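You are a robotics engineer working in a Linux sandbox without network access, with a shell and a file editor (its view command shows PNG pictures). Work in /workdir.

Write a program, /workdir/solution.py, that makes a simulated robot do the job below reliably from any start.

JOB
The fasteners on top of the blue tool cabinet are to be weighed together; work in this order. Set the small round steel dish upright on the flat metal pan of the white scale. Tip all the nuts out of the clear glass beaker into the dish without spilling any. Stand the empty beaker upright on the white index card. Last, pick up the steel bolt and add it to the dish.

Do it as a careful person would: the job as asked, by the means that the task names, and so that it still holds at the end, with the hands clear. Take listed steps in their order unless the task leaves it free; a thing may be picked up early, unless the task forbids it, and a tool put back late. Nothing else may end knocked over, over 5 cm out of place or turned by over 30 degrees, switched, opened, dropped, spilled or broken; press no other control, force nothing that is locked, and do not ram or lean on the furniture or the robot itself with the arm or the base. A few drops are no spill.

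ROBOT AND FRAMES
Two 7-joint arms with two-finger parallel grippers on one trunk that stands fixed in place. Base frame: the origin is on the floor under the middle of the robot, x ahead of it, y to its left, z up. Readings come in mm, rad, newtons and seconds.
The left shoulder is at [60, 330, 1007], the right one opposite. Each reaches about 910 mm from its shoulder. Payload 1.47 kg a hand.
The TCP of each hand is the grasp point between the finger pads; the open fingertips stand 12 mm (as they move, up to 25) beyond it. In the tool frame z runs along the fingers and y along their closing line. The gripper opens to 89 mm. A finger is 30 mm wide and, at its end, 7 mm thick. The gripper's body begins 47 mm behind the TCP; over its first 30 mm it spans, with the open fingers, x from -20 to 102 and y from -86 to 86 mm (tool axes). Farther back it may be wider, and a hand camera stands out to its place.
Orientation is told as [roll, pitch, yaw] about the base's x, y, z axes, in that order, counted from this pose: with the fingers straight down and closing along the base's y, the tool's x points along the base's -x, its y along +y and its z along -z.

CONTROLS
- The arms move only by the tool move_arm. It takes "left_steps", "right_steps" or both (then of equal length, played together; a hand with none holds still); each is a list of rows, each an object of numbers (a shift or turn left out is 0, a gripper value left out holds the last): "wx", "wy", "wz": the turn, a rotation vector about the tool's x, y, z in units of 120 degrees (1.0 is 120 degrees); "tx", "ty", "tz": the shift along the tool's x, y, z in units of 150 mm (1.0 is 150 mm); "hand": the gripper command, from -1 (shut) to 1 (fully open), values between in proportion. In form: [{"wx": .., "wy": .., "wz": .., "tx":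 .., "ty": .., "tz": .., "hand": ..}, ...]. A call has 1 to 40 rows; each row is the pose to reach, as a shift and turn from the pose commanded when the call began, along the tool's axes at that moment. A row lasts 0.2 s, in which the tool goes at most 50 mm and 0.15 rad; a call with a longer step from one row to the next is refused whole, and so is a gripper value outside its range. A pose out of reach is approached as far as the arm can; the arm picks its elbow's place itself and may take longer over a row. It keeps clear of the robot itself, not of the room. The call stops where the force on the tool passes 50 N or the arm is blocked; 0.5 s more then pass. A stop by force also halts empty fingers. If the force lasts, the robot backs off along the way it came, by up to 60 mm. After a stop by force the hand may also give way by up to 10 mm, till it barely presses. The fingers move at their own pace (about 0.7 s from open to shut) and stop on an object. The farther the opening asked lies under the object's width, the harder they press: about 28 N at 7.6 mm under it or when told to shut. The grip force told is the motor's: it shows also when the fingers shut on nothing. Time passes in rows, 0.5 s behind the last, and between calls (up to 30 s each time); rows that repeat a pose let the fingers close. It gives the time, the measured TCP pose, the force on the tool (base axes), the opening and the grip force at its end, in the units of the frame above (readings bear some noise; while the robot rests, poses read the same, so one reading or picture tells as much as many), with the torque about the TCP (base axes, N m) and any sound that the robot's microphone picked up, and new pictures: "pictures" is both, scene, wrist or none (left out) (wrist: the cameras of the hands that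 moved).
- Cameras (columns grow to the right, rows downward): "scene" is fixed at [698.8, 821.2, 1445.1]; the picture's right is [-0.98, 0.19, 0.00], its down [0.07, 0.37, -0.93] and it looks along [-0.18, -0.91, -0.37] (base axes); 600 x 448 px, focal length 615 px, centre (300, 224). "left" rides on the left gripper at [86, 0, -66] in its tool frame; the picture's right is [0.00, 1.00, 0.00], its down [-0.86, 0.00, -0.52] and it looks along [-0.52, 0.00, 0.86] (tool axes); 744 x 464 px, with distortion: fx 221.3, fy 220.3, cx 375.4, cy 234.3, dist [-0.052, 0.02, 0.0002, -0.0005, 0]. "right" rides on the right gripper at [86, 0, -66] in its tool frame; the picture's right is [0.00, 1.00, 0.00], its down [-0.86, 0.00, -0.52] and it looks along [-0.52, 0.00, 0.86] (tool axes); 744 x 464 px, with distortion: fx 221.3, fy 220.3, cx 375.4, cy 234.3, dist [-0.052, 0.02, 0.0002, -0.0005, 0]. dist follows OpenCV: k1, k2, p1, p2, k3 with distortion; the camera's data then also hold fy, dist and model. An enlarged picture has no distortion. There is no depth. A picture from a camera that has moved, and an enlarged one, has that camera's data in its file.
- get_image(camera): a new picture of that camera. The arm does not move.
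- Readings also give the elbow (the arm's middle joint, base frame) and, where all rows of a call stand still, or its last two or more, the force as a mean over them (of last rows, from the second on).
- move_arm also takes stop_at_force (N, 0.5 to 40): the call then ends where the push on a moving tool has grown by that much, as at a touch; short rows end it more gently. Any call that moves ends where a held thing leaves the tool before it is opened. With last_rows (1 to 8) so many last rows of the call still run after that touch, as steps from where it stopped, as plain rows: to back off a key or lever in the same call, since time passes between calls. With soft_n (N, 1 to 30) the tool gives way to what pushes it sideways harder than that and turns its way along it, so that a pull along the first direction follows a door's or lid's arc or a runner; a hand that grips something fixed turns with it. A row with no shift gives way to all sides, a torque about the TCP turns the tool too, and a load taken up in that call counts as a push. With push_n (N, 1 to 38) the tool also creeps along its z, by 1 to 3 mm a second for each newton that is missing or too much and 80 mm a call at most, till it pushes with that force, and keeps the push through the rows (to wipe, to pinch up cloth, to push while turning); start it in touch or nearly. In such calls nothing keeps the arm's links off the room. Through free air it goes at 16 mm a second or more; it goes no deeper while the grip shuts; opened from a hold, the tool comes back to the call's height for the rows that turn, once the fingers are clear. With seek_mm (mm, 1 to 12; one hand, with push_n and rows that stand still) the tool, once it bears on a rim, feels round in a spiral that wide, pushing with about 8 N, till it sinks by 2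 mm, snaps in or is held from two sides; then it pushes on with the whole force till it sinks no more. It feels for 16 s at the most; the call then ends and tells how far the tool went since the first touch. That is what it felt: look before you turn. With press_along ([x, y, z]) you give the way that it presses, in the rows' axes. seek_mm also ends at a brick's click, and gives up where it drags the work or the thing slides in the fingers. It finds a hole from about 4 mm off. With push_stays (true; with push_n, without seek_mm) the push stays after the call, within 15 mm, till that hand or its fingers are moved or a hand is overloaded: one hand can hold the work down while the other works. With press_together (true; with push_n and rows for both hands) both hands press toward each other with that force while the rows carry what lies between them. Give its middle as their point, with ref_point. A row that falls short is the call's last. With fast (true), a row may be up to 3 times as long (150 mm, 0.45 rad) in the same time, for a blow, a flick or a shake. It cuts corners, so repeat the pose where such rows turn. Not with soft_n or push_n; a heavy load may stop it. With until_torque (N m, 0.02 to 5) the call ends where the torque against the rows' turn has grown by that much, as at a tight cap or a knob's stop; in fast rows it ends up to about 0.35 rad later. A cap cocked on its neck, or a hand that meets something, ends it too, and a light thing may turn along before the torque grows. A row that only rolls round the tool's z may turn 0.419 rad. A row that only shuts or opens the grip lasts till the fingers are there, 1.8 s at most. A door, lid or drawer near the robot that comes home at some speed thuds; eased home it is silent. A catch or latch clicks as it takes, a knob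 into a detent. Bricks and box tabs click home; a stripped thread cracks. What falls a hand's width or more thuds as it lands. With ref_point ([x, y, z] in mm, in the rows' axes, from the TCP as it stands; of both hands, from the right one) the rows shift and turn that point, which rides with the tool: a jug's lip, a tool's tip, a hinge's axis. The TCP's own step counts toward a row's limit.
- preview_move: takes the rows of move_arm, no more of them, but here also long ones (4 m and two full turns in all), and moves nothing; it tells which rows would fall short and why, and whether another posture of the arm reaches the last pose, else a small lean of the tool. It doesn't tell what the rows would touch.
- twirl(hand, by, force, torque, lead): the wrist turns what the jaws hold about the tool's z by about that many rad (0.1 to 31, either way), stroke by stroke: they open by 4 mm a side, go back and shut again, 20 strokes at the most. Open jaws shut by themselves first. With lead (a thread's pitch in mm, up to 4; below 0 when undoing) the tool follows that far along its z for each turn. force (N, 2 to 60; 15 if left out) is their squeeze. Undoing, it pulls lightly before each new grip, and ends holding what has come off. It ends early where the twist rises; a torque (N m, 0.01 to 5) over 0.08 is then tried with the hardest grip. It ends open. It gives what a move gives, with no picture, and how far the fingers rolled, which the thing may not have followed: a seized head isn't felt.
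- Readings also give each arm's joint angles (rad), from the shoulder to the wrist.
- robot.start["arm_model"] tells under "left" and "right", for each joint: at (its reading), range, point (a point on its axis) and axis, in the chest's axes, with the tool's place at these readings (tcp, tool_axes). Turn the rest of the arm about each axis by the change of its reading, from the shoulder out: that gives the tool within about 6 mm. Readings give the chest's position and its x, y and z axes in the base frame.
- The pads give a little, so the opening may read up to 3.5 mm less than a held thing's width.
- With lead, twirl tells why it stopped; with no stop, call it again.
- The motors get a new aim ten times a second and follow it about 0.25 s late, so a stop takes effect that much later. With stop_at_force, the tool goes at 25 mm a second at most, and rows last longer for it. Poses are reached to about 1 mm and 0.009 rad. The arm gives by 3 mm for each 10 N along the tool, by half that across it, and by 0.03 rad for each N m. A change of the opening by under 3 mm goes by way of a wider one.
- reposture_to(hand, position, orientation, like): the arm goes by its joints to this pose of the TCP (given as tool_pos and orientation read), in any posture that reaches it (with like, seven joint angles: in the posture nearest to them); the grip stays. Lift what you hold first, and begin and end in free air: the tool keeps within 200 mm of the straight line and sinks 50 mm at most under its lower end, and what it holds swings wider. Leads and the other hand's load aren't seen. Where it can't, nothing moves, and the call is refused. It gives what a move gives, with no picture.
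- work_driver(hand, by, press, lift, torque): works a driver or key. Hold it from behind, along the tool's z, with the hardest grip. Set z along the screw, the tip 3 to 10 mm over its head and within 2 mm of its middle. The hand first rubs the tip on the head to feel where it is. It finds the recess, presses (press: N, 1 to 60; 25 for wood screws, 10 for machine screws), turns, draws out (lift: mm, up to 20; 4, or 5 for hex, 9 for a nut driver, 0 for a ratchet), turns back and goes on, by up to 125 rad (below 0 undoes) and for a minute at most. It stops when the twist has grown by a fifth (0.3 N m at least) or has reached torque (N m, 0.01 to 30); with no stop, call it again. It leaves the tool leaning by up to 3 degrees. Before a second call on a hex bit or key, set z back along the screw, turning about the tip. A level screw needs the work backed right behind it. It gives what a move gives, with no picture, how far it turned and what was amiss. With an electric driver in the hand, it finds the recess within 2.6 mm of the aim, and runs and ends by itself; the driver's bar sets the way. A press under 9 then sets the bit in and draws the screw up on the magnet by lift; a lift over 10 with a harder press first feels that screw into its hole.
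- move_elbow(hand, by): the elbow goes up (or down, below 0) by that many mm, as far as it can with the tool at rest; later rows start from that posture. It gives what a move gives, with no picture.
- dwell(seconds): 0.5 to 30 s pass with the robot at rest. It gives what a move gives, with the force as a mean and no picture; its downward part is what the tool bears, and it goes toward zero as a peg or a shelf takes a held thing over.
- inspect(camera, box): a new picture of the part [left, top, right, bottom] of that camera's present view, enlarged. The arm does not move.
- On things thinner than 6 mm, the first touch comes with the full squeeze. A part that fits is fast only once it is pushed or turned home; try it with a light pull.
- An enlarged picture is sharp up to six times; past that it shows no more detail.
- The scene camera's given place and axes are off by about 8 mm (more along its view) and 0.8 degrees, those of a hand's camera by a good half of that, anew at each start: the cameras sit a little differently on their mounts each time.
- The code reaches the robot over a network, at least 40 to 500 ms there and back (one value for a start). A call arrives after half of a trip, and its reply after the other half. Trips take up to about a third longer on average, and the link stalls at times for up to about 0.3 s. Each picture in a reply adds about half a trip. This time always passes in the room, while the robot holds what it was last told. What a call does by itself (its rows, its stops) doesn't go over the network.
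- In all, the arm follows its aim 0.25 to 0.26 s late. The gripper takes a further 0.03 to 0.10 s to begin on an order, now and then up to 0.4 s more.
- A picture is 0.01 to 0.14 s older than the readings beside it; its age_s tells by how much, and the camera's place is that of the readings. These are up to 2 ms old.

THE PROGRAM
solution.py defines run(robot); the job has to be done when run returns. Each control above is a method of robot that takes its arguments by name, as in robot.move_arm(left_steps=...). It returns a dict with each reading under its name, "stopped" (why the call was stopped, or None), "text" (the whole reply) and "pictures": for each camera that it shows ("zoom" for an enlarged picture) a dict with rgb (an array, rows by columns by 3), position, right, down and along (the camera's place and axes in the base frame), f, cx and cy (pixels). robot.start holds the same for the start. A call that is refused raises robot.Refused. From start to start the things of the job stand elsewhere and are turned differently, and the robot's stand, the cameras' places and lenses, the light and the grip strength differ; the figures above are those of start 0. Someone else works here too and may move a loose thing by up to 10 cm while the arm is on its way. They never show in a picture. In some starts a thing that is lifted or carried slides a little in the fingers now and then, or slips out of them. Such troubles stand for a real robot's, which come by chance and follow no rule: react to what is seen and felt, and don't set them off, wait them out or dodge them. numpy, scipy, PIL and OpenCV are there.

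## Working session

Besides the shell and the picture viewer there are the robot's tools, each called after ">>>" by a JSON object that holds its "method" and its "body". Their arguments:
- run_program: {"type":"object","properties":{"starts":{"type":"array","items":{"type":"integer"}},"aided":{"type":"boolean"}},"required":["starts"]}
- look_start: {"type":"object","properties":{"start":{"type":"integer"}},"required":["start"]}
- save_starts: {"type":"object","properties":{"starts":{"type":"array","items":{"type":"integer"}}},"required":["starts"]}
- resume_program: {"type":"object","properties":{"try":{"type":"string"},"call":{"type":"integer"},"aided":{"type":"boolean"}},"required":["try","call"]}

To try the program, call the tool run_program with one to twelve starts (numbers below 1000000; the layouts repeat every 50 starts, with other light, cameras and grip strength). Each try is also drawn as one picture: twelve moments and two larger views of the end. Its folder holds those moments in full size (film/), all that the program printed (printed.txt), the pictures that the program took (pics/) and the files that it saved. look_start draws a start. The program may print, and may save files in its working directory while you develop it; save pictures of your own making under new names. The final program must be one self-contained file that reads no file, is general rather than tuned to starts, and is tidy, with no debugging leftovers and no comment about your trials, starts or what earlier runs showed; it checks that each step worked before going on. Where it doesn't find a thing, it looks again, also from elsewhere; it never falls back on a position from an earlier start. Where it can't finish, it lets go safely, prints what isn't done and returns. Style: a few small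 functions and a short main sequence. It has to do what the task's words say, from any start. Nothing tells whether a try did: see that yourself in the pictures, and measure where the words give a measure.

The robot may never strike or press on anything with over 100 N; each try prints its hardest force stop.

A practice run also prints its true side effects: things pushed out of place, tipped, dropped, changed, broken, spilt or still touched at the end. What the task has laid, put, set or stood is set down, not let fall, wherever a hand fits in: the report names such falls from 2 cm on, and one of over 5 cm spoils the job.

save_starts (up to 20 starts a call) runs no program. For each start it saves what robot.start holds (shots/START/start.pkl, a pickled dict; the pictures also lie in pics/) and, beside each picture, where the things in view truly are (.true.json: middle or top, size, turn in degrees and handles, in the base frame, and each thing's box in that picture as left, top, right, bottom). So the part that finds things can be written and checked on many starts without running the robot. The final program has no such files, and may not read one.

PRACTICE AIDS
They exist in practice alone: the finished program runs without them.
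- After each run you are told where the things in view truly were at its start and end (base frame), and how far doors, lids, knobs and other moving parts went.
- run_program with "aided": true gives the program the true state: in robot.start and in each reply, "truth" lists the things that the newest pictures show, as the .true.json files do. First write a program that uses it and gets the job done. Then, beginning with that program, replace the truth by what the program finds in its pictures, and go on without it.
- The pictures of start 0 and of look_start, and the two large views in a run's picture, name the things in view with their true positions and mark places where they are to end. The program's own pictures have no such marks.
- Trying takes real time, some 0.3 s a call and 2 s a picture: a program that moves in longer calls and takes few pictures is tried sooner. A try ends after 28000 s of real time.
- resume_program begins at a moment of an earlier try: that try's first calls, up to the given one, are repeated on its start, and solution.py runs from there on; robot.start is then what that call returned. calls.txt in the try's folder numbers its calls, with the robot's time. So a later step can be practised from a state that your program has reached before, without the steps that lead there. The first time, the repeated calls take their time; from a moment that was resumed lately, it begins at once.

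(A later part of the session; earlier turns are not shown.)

```bash
cd /workdir && cat parts/a_geometry.py parts/b_plan.py parts/c_paths.py
```

```text
"""Weigh the fasteners: dish onto the scale, nuts into the dish, beaker onto the card, bolt into the dish.

Lengths are in mm, angles in degrees (joints in rad), poses are 4x4 matrices in the base frame.
"""
from collections import namedtuple
from functools import partial
from itertools import combinations

import cv2
import numpy as np
from scipy.optimize import least_squares
from scipy.spatial.transform import Rotation

HANDS = ("left", "right")
X, Y, Z = np.eye(3)
RANDOM = np.random.default_rng(0)

# Sizes of the things. MAT is the height of the cabinet's top; the other heights count from a thing's foot.
CABINET, CABINET_LIP, MAT = (458, 674), 12, 960
SCALE, PAN, PAN_HEIGHT, PAN_TO_SCALE = (295, 270), (229, 268), 70, 32
DISH_RADIUS, DISH_HEIGHT, DISH_FLOOR, DISH_FLARE = 73, 42, 14, 15
BEAKER_RADIUS, BEAKER_HEIGHT = 35.5, 95
CARD = (127, 76)
BOLT_LENGTH, BOLT_HEIGHT = 58, 17
OPEN = 89


# ---------------------------------------------------------------- geometry

def shift(x=0.0, y=0.0, z=0.0):
    """Translation; like turn, it takes arrays and then gives a stack of poses."""
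    offset = np.stack(np.broadcast_arrays(x, y, z), -1)
    pose = np.tile(np.eye(4), offset.shape[:-1] + (1, 1))
    pose[..., :3, 3] = offset
    return pose


def turn(axis, degrees):
    vector = np.radians(degrees)[..., None] * axis
    pose = np.tile(np.eye(4), vector.shape[:-1] + (1, 1))
    pose[..., :3, :3] = Rotation.from_rotvec(vector).as_matrix()
    return pose


def place_of(pose):
    return shift(*np.moveaxis(pose[..., :3, 3], -1, 0))


def carry(pose, points):
    return points @ np.swapaxes(pose[..., :3, :3], -1, -2) + pose[..., None, :3, 3]


def heading(vector):
    return np.degrees(np.arctan2(vector[..., 1], vector[..., 0]))


def gap(a, b):
    """Shift and rotation vector, in base axes, that lead from pose a to pose b."""
    spin = Rotation.from_matrix(b[..., :3, :3] @ np.swapaxes(a[..., :3, :3], -1, -2))
    return b[..., :3, 3] - a[..., :3, 3], spin.as_rotvec()


def between(a, b, count):
    """count evenly spaced poses after a, the last one being b."""
    move, spin = gap(a, b)
    poses = []
    for part in np.arange(1, count + 1) / count:
        pose = turn(spin, np.degrees(part)) @ a
        pose[..., :3, 3] = a[..., :3, 3] + part * move
        poses.append(pose)
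    return poses


def grid(xs, ys, zs):
    return np.stack(np.meshgrid(xs, ys, zs, indexing="ij"), -1).reshape(-1, 3).astype(float)


def box_distance(points, pose, size):
    """Signed distance to a box that stands on pose."""
    local = (points - pose[:3, 3]) @ pose[:3, :3] - Z * size[2] / 2
    outside = np.abs(local) - np.divide(size, 2)
    return np.linalg.norm(np.maximum(outside, 0), axis=-1) + np.minimum(outside.max(-1), 0)


def cylinder_distance(points, pose, radius, height):
    local = points - pose[:3, 3]
    side, top = np.hypot(local[..., 0], local[..., 1]) - radius, local[..., 2] - height
    return np.hypot(np.maximum(side, 0), np.maximum(top, 0)) + np.minimum(np.maximum(side, top), 0)


def distance(a, b):
    return np.linalg.norm(gap(a, b)[0], axis=-1)


def raised(pose, height):
    """pose, moved straight up or down to that height."""
    return shift(z=height - pose[..., 2, 3]) @ pose


FINGERS_DOWN = turn(Y, 180)


class Trouble(Exception):
    """A move or a look did not turn out as it should."""


class Refusal(Trouble):
    """The robot would not make a move."""


class Lost(Exception):
    """A thing is not to be seen from anywhere."""


# ---------------------------------------------------------------- planning

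class Chain:
    """Kinematics of one arm, for many postures at once."""

    def __init__(self, start, hand):
        model = start["arm_model"][hand]
        self.zero, self.axes = np.array(model["at"]), np.array(model["axis"])
        self.low, self.high = np.array(model["range"]).T
        self.points = np.array(model["point"]) + start["chest position"]
        self.tool = shift(*np.add(model["tcp"], start["chest position"]))
        self.tool[:3, :3] = np.transpose(model["tool_axes"])
        self.shoulder = self.points[0]
        self.sense = np.sign(self.axes[0, 2])

    def forward(self, joints):
        pose, points, axes = np.tile(np.eye(4), (len(joints), 1, 1)), [], []
        for j in range(7):
            points.append(carry(pose, self.points[j:j + 1])[:, 0])
            axes.append(pose[:, :3, :3] @ self.axes[j])
            swing = turn(self.axes[j], np.degrees(joints[:, j] - self.zero[j]))
            swing[:, :3, 3] = self.points[j] - swing[:, :3, :3] @ self.points[j]
            pose = pose @ swing
        return pose @ self.tool, np.stack(points, 1), np.stack(axes, 1)

    def follow(self, joints, goal, rounds=2):
        """The smallest joint motion towards goal; also the miss in mm and the joints' places."""
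        for remaining in range(rounds, -1, -1):
            tool, points, axes = self.forward(joints)
            move, spin = gap(tool, goal)
            miss = np.hstack([move, 200 * spin])
            if not remaining:
                return joints, np.linalg.norm(miss, axis=1), points
            slope = np.concatenate([np.cross(axes, tool[:, None, :3, 3] - points), 200 * axes], 2)
            step = (slope @ np.linalg.solve(slope.swapaxes(1, 2) @ slope + 60 * np.eye(6), miss[..., None]))[..., 0]
            joints = joints + step / np.maximum(1, np.abs(step).max(1, keepdims=True) / 0.5)

    def bearing(self, pose):
        return heading(pose[..., :3, 3] - self.shoulder)

    def posture(self, goal, swivel):
        """An elbow-up posture for goal, with the elbow swung aside by about swivel."""
        wrist = (goal @ shift(z=-WRIST_BEHIND))[:, :3, 3]
        joints = np.tile([0, -0.2, 0, 1.2, 0, 1.0, 0], (len(goal), 1))
        joints[:, 0] = self.sense * np.radians(heading(wrist - self.shoulder)) + np.radians(swivel)
        joints[:, 2] = -np.radians(swivel)
        tool = self.forward(joints)[0]
        joints[:, 6] = self.sense * (gap(tool, goal)[1] * tool[:, :3, 2]).sum(1)
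        joints = self.follow(joints, goal, 9)[0]
        joints[:, ::2] = (joints[:, ::2] + np.pi) % (2 * np.pi) - np.pi
        return joints


WRIST_BEHIND, LINK_RADIUS, ARM_LENGTH = 247, 48, 649


def fingertip(width):
    """How far the fingertips stand beyond the TCP."""
    return 12 + 13 * np.sqrt(1 - min(width / OPEN, 1) ** 2)


def finger_points(width):
    sides = np.array([-1, 1])
    return grid((-15, 0, 15), sides * (width / 2 + 8), fingertip(width) - np.array([0, 14, 28]))


def hand_points(width):
    """Points on the outline of the knuckles, the gripper's body and what is mounted on it."""
    sides = np.array([-1, 1])
    return np.vstack([
        grid((-14, 14), sides * (width / 2 + 24), [fingertip(width) - 42]),
        grid((-10, 10), sides * (width / 2 + 42), (-50, -75)),
        grid((-24, 24), (-48, -16, 16, 48), [-47]),
        grid((-36, 0, 36), (-57, 0, 57), (-85, -120, -150)),
        grid([-58], (-22, 22), (-78, -118)),
        grid((75, 104), (-14, 14), (-62, -95))])


def link_points(tool, joints):
    """Centres of balls that fill the arm from the elbow to the flange."""
    elbow, wrist = joints[:, 3], joints[:, 5]
    flange, knee = (tool @ shift(z=-175))[:, :3, 3], (tool @ shift(z=-WRIST_BEHIND))[:, :3, 3]
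    forearm = [elbow + part * (wrist - elbow) for part in (0, 0.25, 0.5, 0.75, 1)]
    return np.stack(forearm + [(wrist + knee) / 2, knee, flange], 1)


def room_distance(points, world):
    """Distance to the mat, the wall behind, the box on that wall and what stands beside the cabinet."""
    x, y, z = np.moveaxis((points - world["cabinet"][:3, 3]) @ world["cabinet"][:3, :3], -1, 0)
    depth, width = np.divide(CABINET, 2)
    return np.minimum.reduce([
        z, depth + 10 - x,
        np.maximum.reduce([80 - x, 380 - z, np.abs(y) - 190]),
        np.maximum.reduce([width + 70 - np.abs(y), z - 130, -120 - x])])


def things_distance(points, world, ignore):
    local = (points - world["cabinet"][:3, 3]) @ world["cabinet"][:3, :3]
    to_lip = np.min(np.divide(CABINET, 2) - 9 - np.abs(local[..., :2]), -1)
    distances = [np.maximum(to_lip, local[..., 2] - CABINET_LIP)]
    shapes = {
        "pan": lambda pose: box_distance(points, pose @ shift(PAN_TO_SCALE, 0, -PAN_HEIGHT), (*SCALE, PAN_HEIGHT)),
        "dish": lambda pose: cylinder_distance(points, pose, DISH_RADIUS + 2, DISH_HEIGHT),
        "beaker": lambda pose: cylinder_distance(points, pose, BEAKER_RADIUS + 3, BEAKER_HEIGHT),
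        "bolt": lambda pose: box_distance(points, pose, (BOLT_LENGTH, 20, BOLT_HEIGHT))}
    distances += [shape(world[name]) for name, shape in shapes.items() if name in world and name not in ignore]
    return np.minimum.reduce(distances)


def clearance(tool, joints, world, width, ignore):
    """The least distance of fingers, hand and arm from all but the ignored things."""
    hand, links = carry(tool, hand_points(width)), link_points(tool, joints)
    return np.minimum.reduce([
        things_distance(carry(tool, finger_points(width)), world, ignore).min(1) + 5,
        np.minimum(room_distance(hand, world), things_distance(hand, world, ignore)).min(1),
        np.minimum(room_distance(links, world), things_distance(links, world, ignore)).min(1) - LINK_RADIUS - 5])


Leg = namedtuple("Leg", "goals width ignore cost", defaults=((), 0))


def judge(chain, joints, legs, world, came_from=None):
    """Cost and least margin of each candidate path; came_from is a posture that is left by the joints."""
    tool, margins, cost = chain.forward(joints)[0], [], sum(leg.cost for leg in legs)
    for part in np.linspace(0.15, 0.85, 5) if came_from is not None else ():
        passing, points, _ = chain.forward(came_from + part * (joints - came_from))
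        margins.append([clearance(passing, points, world, OPEN, ()) - 25] + [np.full(len(joints), 99)] * 3)
    for goals, width, ignore, _ in legs:
        for goal in goals:
            goal = np.broadcast_to(goal, tool.shape)
            move, spin = gap(tool, goal)
            steps = np.median(np.maximum(np.linalg.norm(move, axis=1) / 60, np.linalg.norm(spin, axis=1) / 0.2))
            for tool in between(tool, goal, int(steps) + 1):
                before = joints
                joints, miss, points = chain.follow(joints, tool)
                cost = cost + np.abs(joints - before).sum(1)
                stretch = np.linalg.norm(points[:, 5] - chain.shoulder, axis=1)
                margins.append([
                    clearance(tool, points, world, width, ignore),
                    np.minimum(joints - chain.low, chain.high - joints).min(1) * 60,
                    np.minimum(ARM_LENGTH - stretch, stretch - 210) / 2,
                    10 - miss])
    shortfall = np.maximum(np.array([[25], [25], [20], [9]]) - margins, 0) ** 2
    return cost + (shortfall.max(0) / 15 + shortfall.sum(0) / 60).sum(0), np.min(margins, (0, 1))


def search(price, bounds, seeds=(), count=480):
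    """Evolve the parameters within bounds that price likes best: (cost, parameters), or None if none is safe."""
    low, high = np.array(bounds, float).T
    params = np.vstack([RANDOM.uniform(low, high, (count, len(low))), *seeds])
    for spread in (0.1, 0.06, 0.03, None):
        cost, margin = price(*params.T)
        safe = margin > 4
        order = np.argsort(cost + 1000 * ~safe)
        if spread is None:
            return (cost[order[0]], params[order[0]]) if safe[order[0]] else None
        best = params[order[:12]]
        noise = RANDOM.normal(0, spread, (count // 24, *best.shape)) * (high - low)
        params = np.vstack([best, *np.clip(best + noise, low, high)])


# ---------------------------------------------------------------- grasps and routes
# A grasp gives the tool's pose in the thing's own frame (the "hold"). A route gives the legs
# along which a held thing goes on. The last arguments of both are left to the search.

BACK_OFF = shift(z=-90)
CARRY_HEIGHT, FREE_HEIGHT = MAT + 130, MAT + 220
# The beaker's tilt at each stage of the pour, and the height of its lip over the dish's rim.
POUR_STAGES = {0: 150, 25: 108, 45: 82, 75: 40, 90: 15, 103: 12, 118: 10}


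def dish_grasp(facing, around, slant, side):
    """Pinch the flared wall, one finger inside and just over the floor."""
    wall = turn(Z, facing + 180 + around) @ shift(DISH_RADIUS - 1, 0, DISH_HEIGHT) @ turn(Y, DISH_FLARE)
    lean = turn(Z, np.copysign(90, side)) @ turn(Y, slant) @ FINGERS_DOWN
    depth = -carry(lean, finger_points(0))[..., 2].min(-1)
    return wall @ shift(z=depth - (DISH_HEIGHT - DISH_FLOOR - 3)) @ lean, np.maximum(slant - 20, 0) * 0.3


def beaker_grasp(facing, around, slope):
    """Clasp the upper half from the side, the hand sloping down with its camera on top."""
    return turn(Z, facing + around) @ shift(-5, 0, BEAKER_HEIGHT - 33) @ turn(Y, 90 + slope) @ turn(Z, 180), 0


def bolt_grasp(yaw, width, _, side, slant, lean, offset):
    """Pinch the bolt across its shank (yaw 0) or by its ends, with the fingertips just over the ground."""
    tips = shift(offset, 0, -fingertip(width))
    hold = turn(Z, yaw + 180.0 * (side > 0)) @ turn(X, lean) @ turn(Y, slant) @ FINGERS_DOWN @ tips
    lowest = carry(hold, finger_points(width + 10))[..., 2].min(-1)
    return shift(z=1 - lowest) @ hold, yaw / 4 + (slant / 10) ** 2 + (offset / 4) ** 2 + (lowest / 2.5) ** 4


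def carried(tool, hold):
    """The tool's pose straight above, with the held thing at the height at which it is carried."""
    return raised(tool @ np.linalg.inv(hold), CARRY_HEIGHT) @ hold


def upright(spot, hold, aim):
    """The tool's pose with the held thing upright on spot and the closing line across the heading aim."""
    return place_of(spot) @ turn(Z, aim + 90 - heading(hold[..., :3, 1])) @ hold


def route_to_pan(chain, world, hold, opening, aim, short):
    spot = place_of(world["pan"]) @ turn(Z, chain.bearing(world["pan"])) @ shift(-short)
    final = upright(spot, hold, chain.bearing(spot) + aim)
    return [Leg([carried(final, hold), final, final @ BACK_OFF], opening, ["dish"], short * 0.3)]


def pour_pose(dish, hold, tilt, aim, twist):
    """The tool's pose with the beaker's lip low over the dish.

    aim is the heading of the fingers; twist is the angle between them and the way the beaker tips.
    """
    lip = shift(-25, 0, DISH_HEIGHT + POUR_STAGES[tilt])
    beaker = lip @ turn(Y, tilt) @ shift(-BEAKER_RADIUS, 0, -BEAKER_HEIGHT)
    tool = beaker @ turn(Z, twist - heading(hold[..., :3, 2])) @ hold
    return dish @ turn(Z, aim - heading(tool[..., :3, 2])) @ tool


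def route_to_pour(chain, world, hold, _, side, first_twist, last_twist, aim):
    parts = np.interp(list(POUR_STAGES), (90, max(POUR_STAGES)), (0, 1))
    twists = [np.copysign(first_twist + part * (last_twist - first_twist), side) for part in parts]
    poses = [pour_pose(world["dish"], hold, tilt, chain.bearing(world["dish"]) + aim, twist)
             for tilt, twist in zip(POUR_STAGES, twists)]
    return [Leg(poses + poses[-2::-1], 2 * BEAKER_RADIUS + 4, ["beaker"])]


def route_to_card(chain, world, hold, opening, aim):
    """By way of a place short of the card, from where the camera sees all of it."""
    aim = aim + chain.bearing(world["card"])
    final = upright(world["card"], hold, aim + 180)
    short = upright(place_of(world["card"]) @ turn(Z, aim) @ shift(-120), hold, aim + 180)
    return [Leg([carried(short, hold), carried(final, hold), final, final @ BACK_OFF], opening, ["beaker"])]


def route_into_dish(chain, world, hold, opening, aim, tip):
    floor = world["dish"] @ shift(z=DISH_FLOOR + 25 * np.sin(np.radians(tip)))
    final = floor @ turn(Z, chain.bearing(floor)) @ turn(Y, -tip) @ upright(np.eye(4), hold, aim)
    over = shift(z=65) @ final
    return [Leg([over], opening, ["bolt"], (tip / 7) ** 2), Leg([final, over], opening, ["bolt", "dish", "pan"])]


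def staging(chain, hover):
    """A pose in free air, between the shoulder and hover, where the arm can change its posture."""
    out = (hover[..., :3, 3] - chain.shoulder)[..., :2]
    pull = out * np.minimum(520 / np.linalg.norm(out, axis=-1, keepdims=True) - 1, 0)
    return shift(*np.moveaxis(pull, -1, 0)) @ raised(hover, FREE_HEIGHT)


def view_pose(target, aim, slope, roll, away):
    """The fingers point at target, so that the hand's camera sees it just beyond them."""
    return place_of(target) @ turn(Z, aim) @ turn(Y, 90 + slope) @ turn(Z, 180 + roll) @ shift(z=-away)


Choice = namedtuple("Choice", "make bounds")
TO_PAN = Choice(route_to_pan, ((-180, 180), (0, 25)))
TO_POUR = Choice(route_to_pour, ((-1, 1), (25, 80), (25, 80), (-70, 70)))
TO_CARD = Choice(route_to_card, ((-110, 110),))
INTO_DISH = Choice(route_into_dish, ((-180, 180), (0, 35)))

# The ways to take the things: how far the fingers open for it, and between which widths they close on it.
Handling = namedtuple("Handling", "name opening held grasp")
HANDLINGS = [
    Handling("dish", 34, (1.5, 14), Choice(dish_grasp, ((-120, 120), (0, 50), (-1, 1)))),
    Handling("beaker", OPEN, (62, 80), Choice(beaker_grasp, ((-110, 110), (20, 30)))),
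    Handling("bolt", 28, (6, 22), Choice(partial(bolt_grasp, 0, 10), ((-1, 1), (-35, 45), (-12, 12), (-9, 9)))),
    Handling("bolt", 78, (46, 66), Choice(partial(bolt_grasp, 90, 56), ((-1, 1), (-35, 45), (-2, 2), (-12, 12))))]

Plan = namedtuple("Plan", "cost handling posture hold variants")


def plan_pick(chain, joints, world, handling, routes):
    """The best way to take a thing such that the routes can follow, or None."""
    name, opening, thing = handling.name, handling.opening, world[handling.name]
    choices = [handling.grasp, *routes]

    def path(swivel, *params):
        variants = dict(zip(choices, np.split(params, np.cumsum([len(choice.bounds) for choice in choices]))))
        hold, cost = handling.grasp.make(chain.bearing(thing), *variants[handling.grasp])
        grasp = thing @ hold
        stage = staging(chain, grasp @ BACK_OFF)
        legs = [Leg([stage, grasp @ BACK_OFF], opening, (), cost), Leg([grasp, carried(grasp, hold)], opening, [name])]
        for route in routes:
            legs += route.make(chain, world, hold, opening, *variants[route])
        return chain.posture(stage, swivel), legs, hold, variants

    bounds = [(-50, 50)] + [bound for choice in choices for bound in choice.bounds]
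    found = search(lambda *params: judge(chain, *path(*params)[:2], world, joints), bounds)
    if found:
        posture, _, hold, variants = path(*found[1][:, None])
        return Plan(found[0], handling, posture, hold[0], {route: variants[route][:, 0] for route in routes})


def plan_view(chain, joints, world, target, wish):
    """A reachable posture for a look at target, as near as may be to the wished (aim, slope, roll, away)."""
    def path(swivel, aim, slope, roll, away):
        pose = view_pose(target, chain.bearing(target) + aim, slope, roll, away)
        off = np.array([aim, 2 * slope, roll, away / 3]).T - np.multiply(wish, (1, 2, 1, 1 / 3))
        return chain.posture(pose, swivel), [Leg([pose], OPEN, (), (off ** 2).sum(1) / 20 + np.abs(swivel) / 10)]

    bounds = [(-40, 40), (-70, 70), (30, 85), (-90, 90), (200, 450)]
    found = search(lambda *params: judge(chain, *path(*params), world, joints), bounds, [(0, *wish)], 120)
    return path(*found[1][:, None])[0] if found else None
```

```bash
cd /workdir && cat parts/d_vision.py
```

```text
# ---------------------------------------------------------------- pictures

CAMERA_SPREAD, FAINT_EDGE = (3, 3, 5, 0.4, 0.4, 0.4), 0.012


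def sample(image, pixels):
    """The image's values at pixels; zero outside it."""
    flat = np.nan_to_num(pixels, nan=-9).astype(np.float32).reshape(-1, pixels.shape[-2], 2)
    return cv2.remap(image, flat, None, cv2.INTER_LINEAR).reshape(pixels.shape[:-1] + image.shape[2:])


def blur(image, sigma):
    return cv2.GaussianBlur(image, (0, 0), sigma)


def nudge(values):
    """The pose of a shift and a rotation vector in degrees."""
    return shift(*np.moveaxis(values[..., :3], -1, 0)) @ turn(values[..., 3:], 1.0)


def gripper_hulls(width):
    """Convex pieces, in tool axes, of what a hand's camera sees of its own gripper."""
    tip, hulls = fingertip(width), [grid((-24, 32), (-52, 52), (-47, -60))]
    for side in (-1, 1):
        hulls.append(grid((-16, 16), side * (width / 2 + np.array([0, 9])), (tip - 2, tip - 42)))
        hulls.append(np.vstack([grid((-17, 17), side * (width / 2 + np.array([0, 25])), (tip - 37, tip - 56)),
                                grid((-17, 17), side * np.array([15, 60]), [-72])]))
    return hulls


class Picture:
    """An undistorted picture from a hand's camera, whose told pose is off by the hand's correction.

    free marks what is not hidden; edges holds the doubled direction of the edges, whatever their contrast.
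    """

    def __init__(self, data, correction, hidden):
        self.rgb, self.focal, self.centre = data["rgb"], data["f"], np.array([data["cx"], data["cy"]])
        axes = Rotation.from_matrix(np.transpose([data["right"], data["down"], data["along"]]))
        self.told, self.correction = shift(*data["position"]) @ turn(axes.as_rotvec(True), 1.0), correction
        self.free = np.ones(self.rgb.shape[:2], np.float32)
        self.free = self.without(hidden)
        gray = blur(self.rgb.mean(2, dtype=np.float32), 0.7) + 15
        dx, dy = (cv2.Sobel(gray, -1, *order, scale=1 / 8) for order in ((1, 0), (0, 1)))
        energy = blur(dx * dx + dy * dy, 1)
        energy += 2 * np.median(energy) + (FAINT_EDGE * blur(gray, 3)) ** 2
        self.edges = blur(np.dstack([dx * dx - dy * dy, 2 * dx * dy]), 1) / energy[..., None]

    @property
    def pose(self):
        return self.told @ self.correction

    def project(self, points):
        local = carry(np.linalg.inv(self.pose), points)
        return self.centre + self.focal * local[..., :2] / np.where(local[..., 2:] > 5, local[..., 2:], np.nan)

    def without(self, hulls):
        """The free part of the picture, less the silhouettes of the convex hulls."""
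        free = self.free.copy()
        for pixels in map(self.project, hulls):
            pixels = np.clip(pixels[np.isfinite(pixels[:, 0])], -9999, 9999).astype(np.int32)
            if len(pixels):
                cv2.fillConvexPoly(free, cv2.convexHull(pixels), 0)
                cv2.polylines(free, [cv2.convexHull(pixels)], True, 0, 5)
        return free


def matched_rays(pictures):
    """For each two pictures, the rays to the features that both show."""
    sift, features = cv2.SIFT_create(1500, contrastThreshold=0.01, enable_precise_upscale=True), []
    for picture in pictures:
        spots, looks = sift.detectAndCompute(picture.rgb, np.uint8(picture.free))
        if len(spots) > 10:
            rays = (np.array([spot.pt for spot in spots]) - picture.centre) / picture.focal
            features.append((picture, np.c_[rays, np.ones(len(rays))], np.sqrt(looks / looks.sum(1, keepdims=True))))
    for (a, rays_a, looks_a), (b, rays_b, looks_b) in combinations(features, 2):
        sure = [best for best, second in cv2.BFMatcher().knnMatch(looks_a, looks_b, 2)
                if best.distance < 0.75 * second.distance]
        if sure and distance(a.told, b.told) > 40:
            yield a, b, rays_a[[match.queryIdx for match in sure]], rays_b[[match.trainIdx for match in sure]]


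def ray_misses(a, b, rays_a, rays_b):
    """By how many pixels the matched rays of two pictures miss each other."""
    relative = np.linalg.inv(a.pose) @ b.pose
    essential = np.cross(relative[:3, 3], relative[:3, :3].T).T
    lines_a, lines_b = rays_b @ essential.T, rays_a @ essential
    slopes = np.hstack([lines_a[:, :2] / a.focal, lines_b[:, :2] / b.focal])
    return (rays_a * lines_a).sum(1) / np.linalg.norm(slopes, axis=1)


def calibrate(pictures, corrections):
    """Set the cameras' corrections such that the rays to matched features meet."""
    def misses(values, pairs):
        for correction, change in zip(corrections, nudge(values.reshape(-1, 6) * CAMERA_SPREAD)):
            correction[:] = change
        return np.concatenate([0.3 * values] + [ray_misses(*pair) for pair in pairs])

    matches, values = list(matched_rays(pictures)), np.zeros(6 * len(corrections))
    for limit in (12, 2, 1):
        near = [np.abs(ray_misses(*pair)) < limit for pair in matches]
        pairs = [(a, b, rays_a[keep], rays_b[keep]) for (a, b, rays_a, rays_b), keep in zip(matches, near)]
        values = least_squares(misses, values, args=(pairs,), loss="soft_l1", f_scale=0.3).x
        misses(values, [])


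# ---------------------------------------------------------------- outlines
# An outline is a pair of point sets: points on a thing's edges, and the same a little farther along them.

def ring(radius, height, count):
    angles = np.arange(count) * 360 / count
    return np.stack([turn(Z, angles + ahead)[:, :3, 0] * radius + Z * height for ahead in (0, 1)])


def line(start, end, count):
    parts = np.linspace(0.08, 0.92, count)[:, None]
    return np.stack([start + (parts + ahead) * np.subtract(end, start) for ahead in (0, 0.005)])


def rectangle(middle, size, count):
    corners = np.array([(-1, -1, 0), (1, -1, 0), (1, 1, 0), (-1, 1, 0)]) * (*size, 0) / 2 + middle
    return np.hstack([line(corners[k - 1], corners[k], count) for k in range(4)])


OUTLINES = {
    "cabinet": np.hstack([rectangle((0, 0, 10), CABINET, 25), rectangle((0, 0, 12), np.subtract(CABINET, 18), 25)]),
    "pan": np.hstack([rectangle((0, 0, -2), PAN, 12), rectangle((150, -40, -15), (31, 110), 3),
                      line((177, -129, -17), (177, 129, -17), 12)]),
    "dish": np.hstack([ring(74.7, 41.5, 56), ring(63.5, 12, 28)]),
    "beaker": np.hstack([ring(34.4, 94, 48), ring(33.1, -1, 24)]),
    "card": rectangle((0, 0, 2), CARD, 12),
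    "bolt": np.hstack([line((-24, side, 9), (24, side, 9), 10) for side in (-5, 5)]),
    "nut": np.hstack([ring(4.5, 11, 14), ring(9.3, 11, 14)])}


def agreement(pictures, outline, poses, slack=0.3):
    """For each pose, how well the outline lies on the pictures' edges, give or take slack pixels; 1 at best."""
    total = seen = 0
    for picture in pictures:
        pixels, ahead = (picture.project(carry(poses, points)) for points in outline)
        x, y = np.moveaxis(np.nan_to_num(ahead - pixels, nan=1), -1, 0)
        edges, free = sample(blur(picture.edges, slack), pixels), sample(picture.free, pixels)
        across = (edges[..., 0] * (y * y - x * x) - edges[..., 1] * 2 * x * y) / (x * x + y * y + 1e-9)
        total, seen = total + (free * across).mean(-1), seen + free.mean(-1)
    return total / np.maximum(seen, 0.6 * len(pictures) ** 0.7)


def settle(pictures, outline, pose, spread, count=200):
    """The score and pose of the outline's best fit near pose; spread tells how far it may be shifted and turned."""
    values = RANDOM.normal(size=(5 * count, 6))
    for slack in (3, 2, 1.5, 1, 1, 1):
        scores = agreement(pictures, outline, pose @ nudge(values * spread), slack) - 0.002 * (values ** 2).sum(1)
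        best = values[np.argsort(-scores)[:count // 10]]
        values = RANDOM.multivariate_normal(best.mean(0), 1.5 * np.cov(best.T), count)
    pose = pose @ nudge(best.mean(0) * spread)
    return agreement(pictures, outline, pose[None])[0], pose


# ---------------------------------------------------------------- patches
# A patch is a rectangle that stands out from its border in a view from straight above.

def inside(points, pose, size):
    return (np.abs((points - pose[:3, 3]) @ pose[:3, :2]) < np.divide(size, 2)).all(-1)


def lattice(centre, reach, step):
    """A square of level points round the place of centre."""
    steps = np.arange(-(reach // step), reach // step + 1) * step
    return grid(steps, steps, [0]).reshape(len(steps), -1, 3) + centre[:3, 3]


def top_view(pictures, points, patch, hulls, wanted):
    """The pictures' joint verdict, from -1 to 1, on whether each wanted point belongs to the patch."""
    total = seen = np.zeros(points.shape[:2], np.float32)
    for picture in pictures:
        pixels = picture.project(points)
        free = (sample(picture.without(hulls), pixels) > 0.99) & wanted
        if free.any():
            light = np.log(sample(picture.rgb, pixels) + np.float32(15))
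            total, seen = total + free * np.clip(patch.verdict(light, free), -1, 1), seen + free
    return np.where(seen > 0, total / np.maximum(seen, 1), np.float32(patch.unseen))


def mat_not_rim(light, free):
    colour = light[..., 2] - light[..., 0]
    blue = np.clip((colour - np.median(colour[free]) - 0.1) / 0.2, 0, 1)
    dark = np.clip((np.percentile(light[free], 70) - 0.6 - light.mean(-1)) / 0.3, 0, 1)
    return (1 - blue) * dark - blue


def lighter_than_mat(by):
    """Goes by the red channel, in which the cabinet's blue rim is as dark as the mat."""
    return lambda light, free: (light[..., 0] - np.percentile(light[..., 0][free], 20) - by) / 0.2


def rougher_than_pan(light, free):
    gray, weight = light.mean(-1), np.float32(free)
    smooth = blur(gray * weight, 2) / (blur(weight, 2) + 1e-6)
    return blur(np.abs(gray - smooth) * weight, 1) / 0.05 - 1


Patch = namedtuple("Patch", "size border height step verdict unseen")
PATCHES = {
    "cabinet": Patch(np.subtract(CABINET, 20), 10, CABINET_LIP, 6, mat_not_rim, 0),
    "pan": Patch((290, 262), 20, 50, 5, lighter_than_mat(0.5), 0),
    "card": Patch(CARD, 8, 2, 3, lighter_than_mat(0.8), 0),
    "bolt": Patch((BOLT_LENGTH, 11), 7, 12, 2, lighter_than_mat(0.45), -0.6),
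    "bolt on pan": Patch((60, 18), 7, 9, 2, rougher_than_pan, -0.6)}


def best_patch(field, points, patch, yaws):
    """The score and pose of the rectangle that best holds the field's high values, with low ones along its border."""
    step = points[1, 0, 0] - points[0, 0, 0]
    local, best = lattice(np.eye(4), np.hypot(*patch.size) / 2 + 1.5 * patch.border, step), (-1, None)
    for yaw in yaws:
        beyond = (np.abs(local @ turn(Z, yaw)[:3, :2]) - np.divide(patch.size, 2)).max(-1)
        core, wide = (np.clip(0.5 - (beyond - margin) / step, 0, 1) for margin in (0, patch.border))
        kernel = (core / core.sum() - (wide - core) / (wide - core).sum()) / 2
        scores = cv2.filter2D(field, -1, kernel, borderType=cv2.BORDER_CONSTANT)
        peak = np.unravel_index(scores.argmax(), scores.shape)
        if scores[peak] > best[0]:
            best = scores[peak], shift(*points[peak]) @ turn(Z, yaw)
    return best


def find_patch(patch, pictures, near, reach, hulls=(), ground=None):
    """The score and pose of the patch on the level of near, within the rectangle ground; coarsely, then finely."""
    radius = np.hypot(*patch.size) / 2 + patch.border
    yaw_step, pose = np.degrees(2 * patch.step / radius), near @ shift(z=patch.height)
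    for step, yaws in ((patch.step, np.arange(-90, 90, yaw_step)), (patch.step / 2, np.linspace(-1, 1, 9) * yaw_step)):
        points = lattice(pose, reach + radius, step)
        wanted = ground is None or inside(points, *ground)
        field = top_view(pictures, points, patch, hulls, wanted)
        score, pose = best_patch(field, points, patch, heading(pose[:3, 0]) + yaws)
        reach = 10 * patch.step
    return score, pose @ shift(z=-patch.height)


# ---------------------------------------------------------------- finding the things

def hull(name, pose):
    """Points whose convex hull holds the thing."""
    if name in ("dish", "beaker"):
        radius, height = (DISH_RADIUS + 4, DISH_HEIGHT) if name == "dish" else (BEAKER_RADIUS + 3, BEAKER_HEIGHT)
        return carry(pose, np.vstack([ring(radius, 0, 16)[0], ring(radius, height, 16)[0]]))
    size, middle = {"pan": ((*SCALE, PAN_HEIGHT), (PAN_TO_SCALE, 0, -PAN_HEIGHT / 2)), "card": ((*CARD, 2), Z)}[name]
    return carry(pose, grid(*np.outer(np.add(size, (6, 6, 0)), (-0.5, 0.5))) + middle)


def hulls_of(world, *names):
    return [hull(name, world[name]) for name in names if name in world]


def mat_of(world):
    return world["cabinet"], np.subtract(CABINET, 22)


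def first(pair):
    return pair[0]


def sweep(pictures, outline, poses, slack):
    """The score and the one of many poses at which the outline fits best."""
    scores = np.concatenate([agreement(pictures, outline, part, slack) for part in np.array_split(poses, 4)])
    return scores.max(), poses[scores.argmax()]


def disc(radius, step):
    """Level shifts that fill a circle."""
    spots = lattice(np.eye(4), radius, step).reshape(-1, 3)
    return shift(*spots[np.linalg.norm(spots, axis=1) <= radius].T)


def seek_cabinet(pictures, world, near, reach):
    score, pose = find_patch(PATCHES["cabinet"], pictures, near, reach)
    pose = pose @ turn(Z, 180.0 * (pose[:2, 0] @ pose[:2, 3] < 0))
    return score, settle(pictures, OUTLINES["cabinet"], pose, (4, 4, 0, 0, 0, 0.5))[1]


def seek_pan(pictures, world, near, reach):
    body = find_patch(PATCHES["pan"], pictures, raised(near, MAT), reach, (), mat_of(world))[1]
    poses = [body @ turn(Z, yaw) @ shift(-PAN_TO_SCALE, 0, PAN_HEIGHT) for yaw in (0, 90, 180, 270)]
    return max((settle(pictures, OUTLINES["pan"], pose, (10, 10, 0, 0, 0, 1.5), 100) for pose in poses), key=first)


def seek_round(name, pictures, world, near, reach):
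    """A round thing that stands upright on the mat or the pan."""
    spots = lattice(raised(near, MAT), reach, 2 + reach / 130).reshape(-1, 3)
    spots = spots[inside(spots, world["cabinet"], np.subtract(CABINET, 60))]
    spots[inside(spots, world["pan"], PAN), 2] += PAN_HEIGHT
    pose = sweep(pictures, OUTLINES[name][:, ::2], shift(*spots.T), 1.5)[1]
    return settle(pictures, OUTLINES[name], pose, (2, 2, 0, 0, 0, 0), 100)


def seek_card(pictures, world, near, reach):
    patch = find_patch(PATCHES["card"], pictures, near, reach, hulls_of(world, "pan", "dish"), mat_of(world))[1]
    poses = [patch, world["card"]] if "card" in world else [patch]
    return max((settle(pictures, OUTLINES["card"], pose, (2, 2, 0, 0, 0, 1.5), 100) for pose in poses), key=first)


def seek_bolt(pictures, world, near, reach):
    """On the mat, or on the pan if it has fallen there; against the steel it scores lower."""
    hulls, pan = hulls_of(world, "dish", "beaker"), (world["pan"], np.subtract(PAN, 16))
    score, pose = find_patch(PATCHES["bolt on pan"], pictures, raised(near, MAT + PAN_HEIGHT), reach, hulls, pan)
    hulls += hulls_of(world, "pan", "card")
    on_mat = find_patch(PATCHES["bolt"], pictures, raised(near, MAT), reach, hulls, mat_of(world))
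    return max(on_mat, (1.6 * score, pose), key=first)


# For each thing the way to seek it, and the least score that counts as a find.
SEEKERS = {"cabinet": (seek_cabinet, 0.3), "pan": (seek_pan, 0.6), "dish": (partial(seek_round, "dish"), 0.5),
           "beaker": (partial(seek_round, "beaker"), 0.36), "card": (seek_card, 0.55), "bolt": (seek_bolt, 0.4)}


def find(name, pictures, world, near, reach):
    """Seek the thing within reach of near and enter its pose in world; tells whether it was found."""
    seek, least = SEEKERS[name]
    score, pose = seek(pictures, world, near, reach)
    if score > least:
        world[name] = pose
    return score > least


def see_hold(picture, name, tool, hold):
    """The hold in which the picture shows the thing, which may have sagged between the pads; None if it shows none."""
    spread = {"dish": (5, 3, 5, 3, 7, 3), "beaker": (5, 1, 5, 1, 7, 1)}[name]
    outline, down = carry(np.linalg.inv(hold), OUTLINES[name]), tool[:3, 1] * tool[2, 1] - Z
    fits = [settle([picture], outline, shift(*sag * down) @ tool, spread, 400) for sag in range(0, 50, 12)]
    score, seeming = max(fits, key=first)
    return hold @ np.linalg.inv(seeming) @ tool if score > 0.55 else None


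def shows_nut(picture, beaker):
    """Whether a nut lies on the bottom of the beaker."""
    return sweep([picture], OUTLINES["nut"], beaker @ disc(26, 1), 0.5)[0] > 0.56


def shows_bolt(pictures, dish):
    """Whether the bolt lies in the dish."""
    poses = (disc(39, 1.5)[:, None] @ turn(Z, np.arange(0, 180, 6))).reshape(-1, 4, 4)
    fits = np.linalg.norm(carry(poses, np.outer((-24, 24), X)), axis=-1).max(1) < 46
    return sweep(pictures, OUTLINES["bolt"], dish @ shift(z=DISH_FLOOR + 2) @ poses[fits], 1)[0] > 0.68
```

```bash
cd /workdir && cat parts/e_arm.py parts/f_job.py
```

```text
# ---------------------------------------------------------------- the arms

PARKED = np.array([[-0.75, -0.85, 0, 2.1, 0, 1.6, 0]])
ROW_TIME, TOUCH = 0.2, 3


class Arm:
    """One arm with its camera. load names the held thing, trail lists the poses through which that has come."""

    def __init__(self, robot, hand, readings):
        self.robot, self.hand, self.readings = robot, hand, readings
        self.chain, self.correction = Chain(robot.start, hand), np.eye(4)
        self.load = self.handling = self.hold = self.variants = self.trail = None

    @property
    def pose(self):
        pose = shift(*self.readings[self.hand + "_tool_pos"])
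        pose[:3, :3] = Rotation.from_euler("xyz", self.readings[self.hand + "_orientation"]).as_matrix()
        return pose @ FINGERS_DOWN

    @property
    def joints(self):
        return np.array([self.readings[self.hand + "_joint angles"]])

    @property
    def width(self):
        return self.readings[self.hand + "_gripper_width"]

    def call(self, control, **arguments):
        """Run a control and check the load; tells whether the move ended at the touch that was asked for."""
        try:
            reply = control(**arguments)
        except self.robot.Refused as refusal:
            raise Refusal(refusal) from None
        self.readings.update(reply)
        stopped = reply["stopped"] or ""
        if self.load:
            least, most = self.handling.held
            if "left the tool" in stopped or not least < self.width < most:
                lost, self.load = self.load, None
                raise Trouble(f"the {lost} is not between the fingers")
        if stopped and "as much as was asked" not in stopped:
            raise Trouble(stopped)
        return bool(stopped)

    def move(self, *goals, speed=100, spin=30, width=None, feel=False):
        """Go through goals at speed mm/s and spin deg/s; with feel, end at a touch and tell whether there was one."""
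        poses = [self.pose]
        for goal in goals:
            way, angle = np.linalg.norm(gap(poses[-1], goal), axis=1)
            poses += between(poses[-1], goal, int(max(way / speed, np.degrees(angle) / spin) / ROW_TIME) + 1)
        grip = {} if width is None else {"hand": 2 * width / OPEN - 1}
        guard = {"stop_at_force": TOUCH} if feel else {}
        for row in range(1, len(poses), 40):
            steps = np.linalg.inv(poses[row - 1]) @ np.array(poses[row:row + 40])
            values = np.hstack([steps[:, :3, 3] / 150, Rotation.from_matrix(steps[:, :3, :3]).as_rotvec(True) / 120])
            rows = [dict(zip(("tx", "ty", "tz", "wx", "wy", "wz"), step), **grip) for step in values.tolist()]
            if self.call(self.robot.move_arm, **{self.hand + "_steps": rows}, **guard):
                return True
        way, angle = np.linalg.norm(gap(self.pose, poses[-1]), axis=1)
        if way > 9 or angle > 0.06:
            raise Trouble(f"the {self.hand} hand fell short of its goal")
        return False

    def grip(self, width, load=None):
        self.load = load
        self.call(self.robot.move_arm, **{self.hand + "_steps": [{"hand": 2 * width / OPEN - 1}]})

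    def rise(self):
        """Bring the hand straight up from among the things, then back into free air."""
        if self.pose[2, 3] < FREE_HEIGHT - 20:
            above = raised(self.pose, max(self.pose[2, 3], FREE_HEIGHT - 50))
            self.move(above, staging(self.chain, above), speed=150)

    def take_posture(self, joints, halvings=2):
        """Go by the joints; where that is refused, try it in shorter stretches."""
        if np.abs(joints - self.joints).max() < 0.1:
            return
        pose = self.chain.forward(joints)[0][0]
        angles = Rotation.from_matrix((pose @ FINGERS_DOWN)[:3, :3]).as_euler("xyz")
        try:
            self.call(self.robot.reposture_to, hand=self.hand, position=pose[:3, 3].tolist(),
                      orientation=angles.tolist(), like=joints[0].tolist())
        except Refusal:
            if not halvings:
                raise
            for goal in ((self.joints + joints) / 2, joints):
                self.take_posture(goal, halvings - 1)

    def look(self):
        """The camera's whole view, taken as an enlargement since that has no distortion."""
        rows, columns = self.robot.start["pictures"][self.hand]["rgb"].shape[:2]
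        data = self.robot.inspect(camera=self.hand, box=[0, 0, columns, rows])["pictures"]["zoom"]
        return Picture(data, self.correction, [carry(self.pose, hull) for hull in gripper_hulls(self.width)])

    def review_hold(self):
        """Look how the load has shifted in the fingers; gives the picture."""
        picture = self.look()
        hold = see_hold(picture, self.load, self.pose, self.hold)
        if hold is None:
            raise Trouble(f"the {self.load} does not sit in the fingers as it should")
        self.hold = hold
        return picture

    def route(self, world, choice):
        """The poses of a planned route, for the things' present places and the present hold."""
        legs = choice.make(self.chain, world, self.hold, self.handling.opening, *self.variants[choice])
        if judge(self.chain, self.joints, legs, world)[1][0] < 0:
            raise Trouble(f"no clear way on with the {self.load} in hand")
        return [goal for leg in legs for goal in leg.goals]

    def carry_along(self, world, choice):
        """Take the load to the beginning of a route."""
        goal = self.route(world, choice)[0]
        self.move(goal)
        self.trail.append(goal @ np.linalg.inv(self.hold))


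# ---------------------------------------------------------------- keeping track

THINGS, ROUNDS, CHECK_REACH = ("pan", "dish", "beaker", "card", "bolt"), 15, 130
SURVEY_VIEWS = [(-30, 60, -45, 330), (0, 45, 0, 330), (30, 60, 45, 370), (0, 75, 0, 260)]


class Cell:
    """The robot's arms and what is known of the things: world maps a name to the pose of its foot."""

    def __init__(self, robot):
        readings = dict(robot.start)
        self.arms = [Arm(robot, hand, readings) for hand in HANDS]
        self.world = {}
        self.calibrated = self.poured = self.bolt_added = False

    def holder(self, name):
        return next((arm for arm in self.arms if arm.load == name), None)

    def rests(self, name, base, within):
        """Whether the thing has been seen on base, no farther than within from its middle."""
        known = name in self.world and base in self.world and not self.holder(name)
        return known and distance(self.world[name], self.world[base]) < within

    def bring(self, arm, posture):
        """Park the other arm, then give this one the posture."""
        for each in sorted(self.arms, key=lambda each: each is arm):
            each.rise()
            each.take_posture(posture if each is arm else PARKED)

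    def check(self, name, picture):
        """Find a thing round its last known place; tells how far from there it is."""
        before = self.world[name]
        if not find(name, [picture], self.world, before, CHECK_REACH):
            raise Trouble(f"the {name} is not to be seen where it should be")
        return distance(before, self.world[name])


def find_cabinet(cell):
    """Look from where the hands are, or else from farther back; gives the pictures."""
    pictures = []
    for again in range(3):
        for arm in cell.arms:
            if again:
                arm.move(shift(-25, 0, 15) @ arm.pose @ turn(Y, 12))
            pictures.append(arm.look())
        if find("cabinet", pictures, cell.world, shift(400, 0, MAT), 500):
            return pictures
    raise Lost("the cabinet was not found")


def views(cell, target):
    """Pictures of target by both hands, from several sides."""
    for arm in cell.arms:
        for wish in SURVEY_VIEWS:
            posture = plan_view(arm.chain, arm.joints, cell.world, target, wish)
            if posture is not None:
                cell.bring(arm, posture)
                yield arm.look()


def sighted(cell, name, pictures):
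    """Whether the pictures account for the thing; a bolt that is not on the mat may be in the dish."""
    if name == "bolt" and cell.bolt_added or find(name, pictures, cell.world, cell.world["cabinet"], 330):
        return True
    if name == "bolt" and cell.poured:
        cell.bolt_added = shows_bolt(pictures, cell.world["dish"])
    return name == "bolt" and cell.bolt_added


def survey(cell):
    """Find the things on the cabinet, adding views from elsewhere while one is missing; gives that one, if any."""
    world = cell.world
    pictures = [] if "cabinet" in world else find_cabinet(cell)
    for side in (0, 150, -150):
        pictures += views(cell, world["cabinet"] @ shift(-40, side))
        if not cell.calibrated:
            calibrate(pictures, [arm.correction for arm in cell.arms])
            cell.calibrated = find("cabinet", pictures, world, world["cabinet"], 30)
        missing = next((name for name in THINGS if not sighted(cell, name, pictures)), None)
        if not missing:
            break
    world.pop(missing, None)
    return missing


# ---------------------------------------------------------------- picking up and setting down

def approach(cell, arm):
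    """Close in on the thing stage by stage, looking each time that it is still in its place."""
    name, opening, held, _ = arm.handling
    arm.move(cell.world[name] @ arm.hold @ BACK_OFF, speed=150, width=opening)
    for away, allowed in ((55, 15), (28, 12), (8, 10)):
        if cell.check(name, arm.look()) > allowed:
            raise Trouble(f"the {name} is no longer where it was")
        if arm.move(cell.world[name] @ arm.hold @ shift(z=-away), speed=25, feel=True):
            raise Trouble(f"the fingers met something on their way to the {name}")
    if name != "bolt":
        arm.move(cell.world[name] @ arm.hold, speed=15, feel=True)
        if cell.check(name, arm.look()) > 12:
            raise Trouble(f"the {name} is not between the open fingers")
    elif arm.move(shift(z=-7) @ cell.world[name] @ arm.hold, speed=10, feel=True):
        arm.move(shift(z=0.5 + fingertip(held[0]) - fingertip(opening)) @ arm.pose)


def pick_up(cell, name, *routes):
    """Take the thing with the hand that is best placed for it and for the routes; gives that arm."""
    for arm in cell.arms:
        arm.rise()
    plans = [(plan, arm) for arm in cell.arms for handling in HANDLINGS if handling.name == name
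             if (plan := plan_pick(arm.chain, arm.joints, cell.world, handling, routes))]
    if not plans:
        raise Trouble(f"no hand has a clear way to the {name}")
    plan, arm = min(plans, key=lambda option: option[0].cost)
    arm.handling, arm.hold, arm.variants = plan.handling, plan.hold, plan.variants
    cell.bring(arm, plan.posture)
    approach(cell, arm)
    arm.trail = [raised(arm.pose @ np.linalg.inv(arm.hold), CARRY_HEIGHT)]
    arm.grip(0, name)
    arm.move(arm.trail[0] @ arm.hold, speed=70)
    return arm


def set_down(cell, arm, over, final, out):
    """Lower the load until it bears on something, let go, and draw the hand back."""
    name = arm.load
    arm.move(over, speed=60)
    if not any(arm.move(shift(z=z) @ final, speed=speed, feel=True) for z, speed in ((25, 25), (-20, 12))):
        raise Trouble(f"the {name} met no support")
    cell.world[name] = place_of(final @ np.linalg.inv(arm.hold))
    arm.grip(arm.handling.opening)
    arm.move(out, speed=75)


def free_hands(cell):
    """Put what is held back where it was taken from, and bring both hands into free air."""
    for arm in cell.arms:
        if arm.load:
            arm.move(raised(arm.pose, max(arm.pose[2, 3], (arm.trail[-1] @ arm.hold)[2, 3])))
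            while arm.trail[1:]:
                arm.move(arm.trail[-1] @ arm.hold)
                arm.trail.pop()
            final = raised(arm.trail[0], cell.world[arm.load][2, 3]) @ arm.hold
            set_down(cell, arm, arm.trail[0] @ arm.hold, final, shift(z=60) @ final)
        arm.rise()


# ---------------------------------------------------------------- the job

def set_dish_on_scale(cell):
    arm = pick_up(cell, "dish", TO_PAN)
    arm.review_hold()
    arm.carry_along(cell.world, TO_PAN)
    arm.review_hold()
    set_down(cell, arm, *arm.route(cell.world, TO_PAN))
    cell.check("dish", arm.look())


def review_beaker(arm):
    """Make sure that the beaker is still held well below its rim; gives the picture."""
    picture = arm.review_hold()
    if arm.hold[2, 3] > BEAKER_HEIGHT - 15:
        raise Trouble("the beaker has slid too far down in the fingers")
    return picture


def pour_nuts(cell):
    arm = pick_up(cell, "beaker", TO_POUR, TO_CARD)
    review_beaker(arm)
    arm.carry_along(cell.world, TO_POUR)
    review_beaker(arm)
    for stages in (slice(1, 3), slice(3, 4)):
        arm.move(*arm.route(cell.world, TO_POUR)[stages])
        moved = cell.check("dish", review_beaker(arm))
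    if moved > 10 or set_dish_on_scale in steps_left(cell):
        raise Trouble("the dish is no longer where it was")
    poses = arm.route(cell.world, TO_POUR)
    for pose, spin in zip(poses[3:7], (30, 15, 4, 10)):
        arm.move(pose, spin=spin)
    nut_seen = True
    for way_back in (poses[7:-2], poses[-2:-1]):
        arm.move(*way_back)
        nut_seen &= shows_nut(arm.review_hold(), arm.pose @ np.linalg.inv(arm.hold))
    arm.move(arm.route(cell.world, TO_POUR)[-1])
    cell.poured = not nut_seen


def stand_beaker_on_card(cell):
    arm = cell.holder("beaker") or pick_up(cell, "beaker", TO_CARD)
    arm.review_hold()
    arm.carry_along(cell.world, TO_CARD)
    cell.check("card", arm.review_hold())
    set_down(cell, arm, *arm.route(cell.world, TO_CARD)[1:])
    picture = arm.look()
    cell.check("beaker", picture)
    cell.check("card", picture)


def add_bolt(cell):
    arm = pick_up(cell, "bolt", INTO_DISH)
    arm.carry_along(cell.world, INTO_DISH)
    cell.check("dish", arm.look())
    set_down(cell, arm, *arm.route(cell.world, INTO_DISH))
    cell.bolt_added = shows_bolt([arm.look()], cell.world["dish"])


# What must have been found for each step. A thing needed only later may yet come out from behind another.
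NEEDS = {set_dish_on_scale: THINGS[:3], pour_nuts: THINGS[:4], stand_beaker_on_card: THINGS[:4], add_bolt: THINGS}


def steps_left(cell):
    done = {set_dish_on_scale: cell.rests("dish", "pan", 45),
            pour_nuts: cell.poured,
            stand_beaker_on_card: cell.rests("beaker", "card", 15),
            add_bolt: cell.bolt_added}
    return [step for step in done if not done[step]]


def work_round(cell):
    """Look everything over and take the steps that are left; tells whether there were none."""
    free_hands(cell)
    missing = survey(cell)
    steps = steps_left(cell)
    for step in steps:
        if missing in NEEDS[step]:
            raise (Lost if step is steps[0] else Trouble)(f"the {missing} was not found")
        step(cell)
        if step in steps_left(cell):
            raise Trouble(f"{step.__name__} has not had its effect")
    return not steps


def withdraw(cell):
    """Let go of what is still held and park both arms."""
    for _ in range(3):
        try:
            free_hands(cell)
            return cell.bring(None, PARKED)
        except Trouble as trouble:
            print("The hands are not cleared away yet:", trouble)


def run(robot):
    cell = Cell(robot)
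    for _ in range(ROUNDS):
        try:
            if work_round(cell):
                break
        except Trouble as trouble:
            print("Looking again:", trouble)
        except Lost as lost:
            print("Giving up:", lost)
            break
    withdraw(cell)
    for step in steps_left(cell):
        print("Not done:", step.__name__.replace("_", " "))
```

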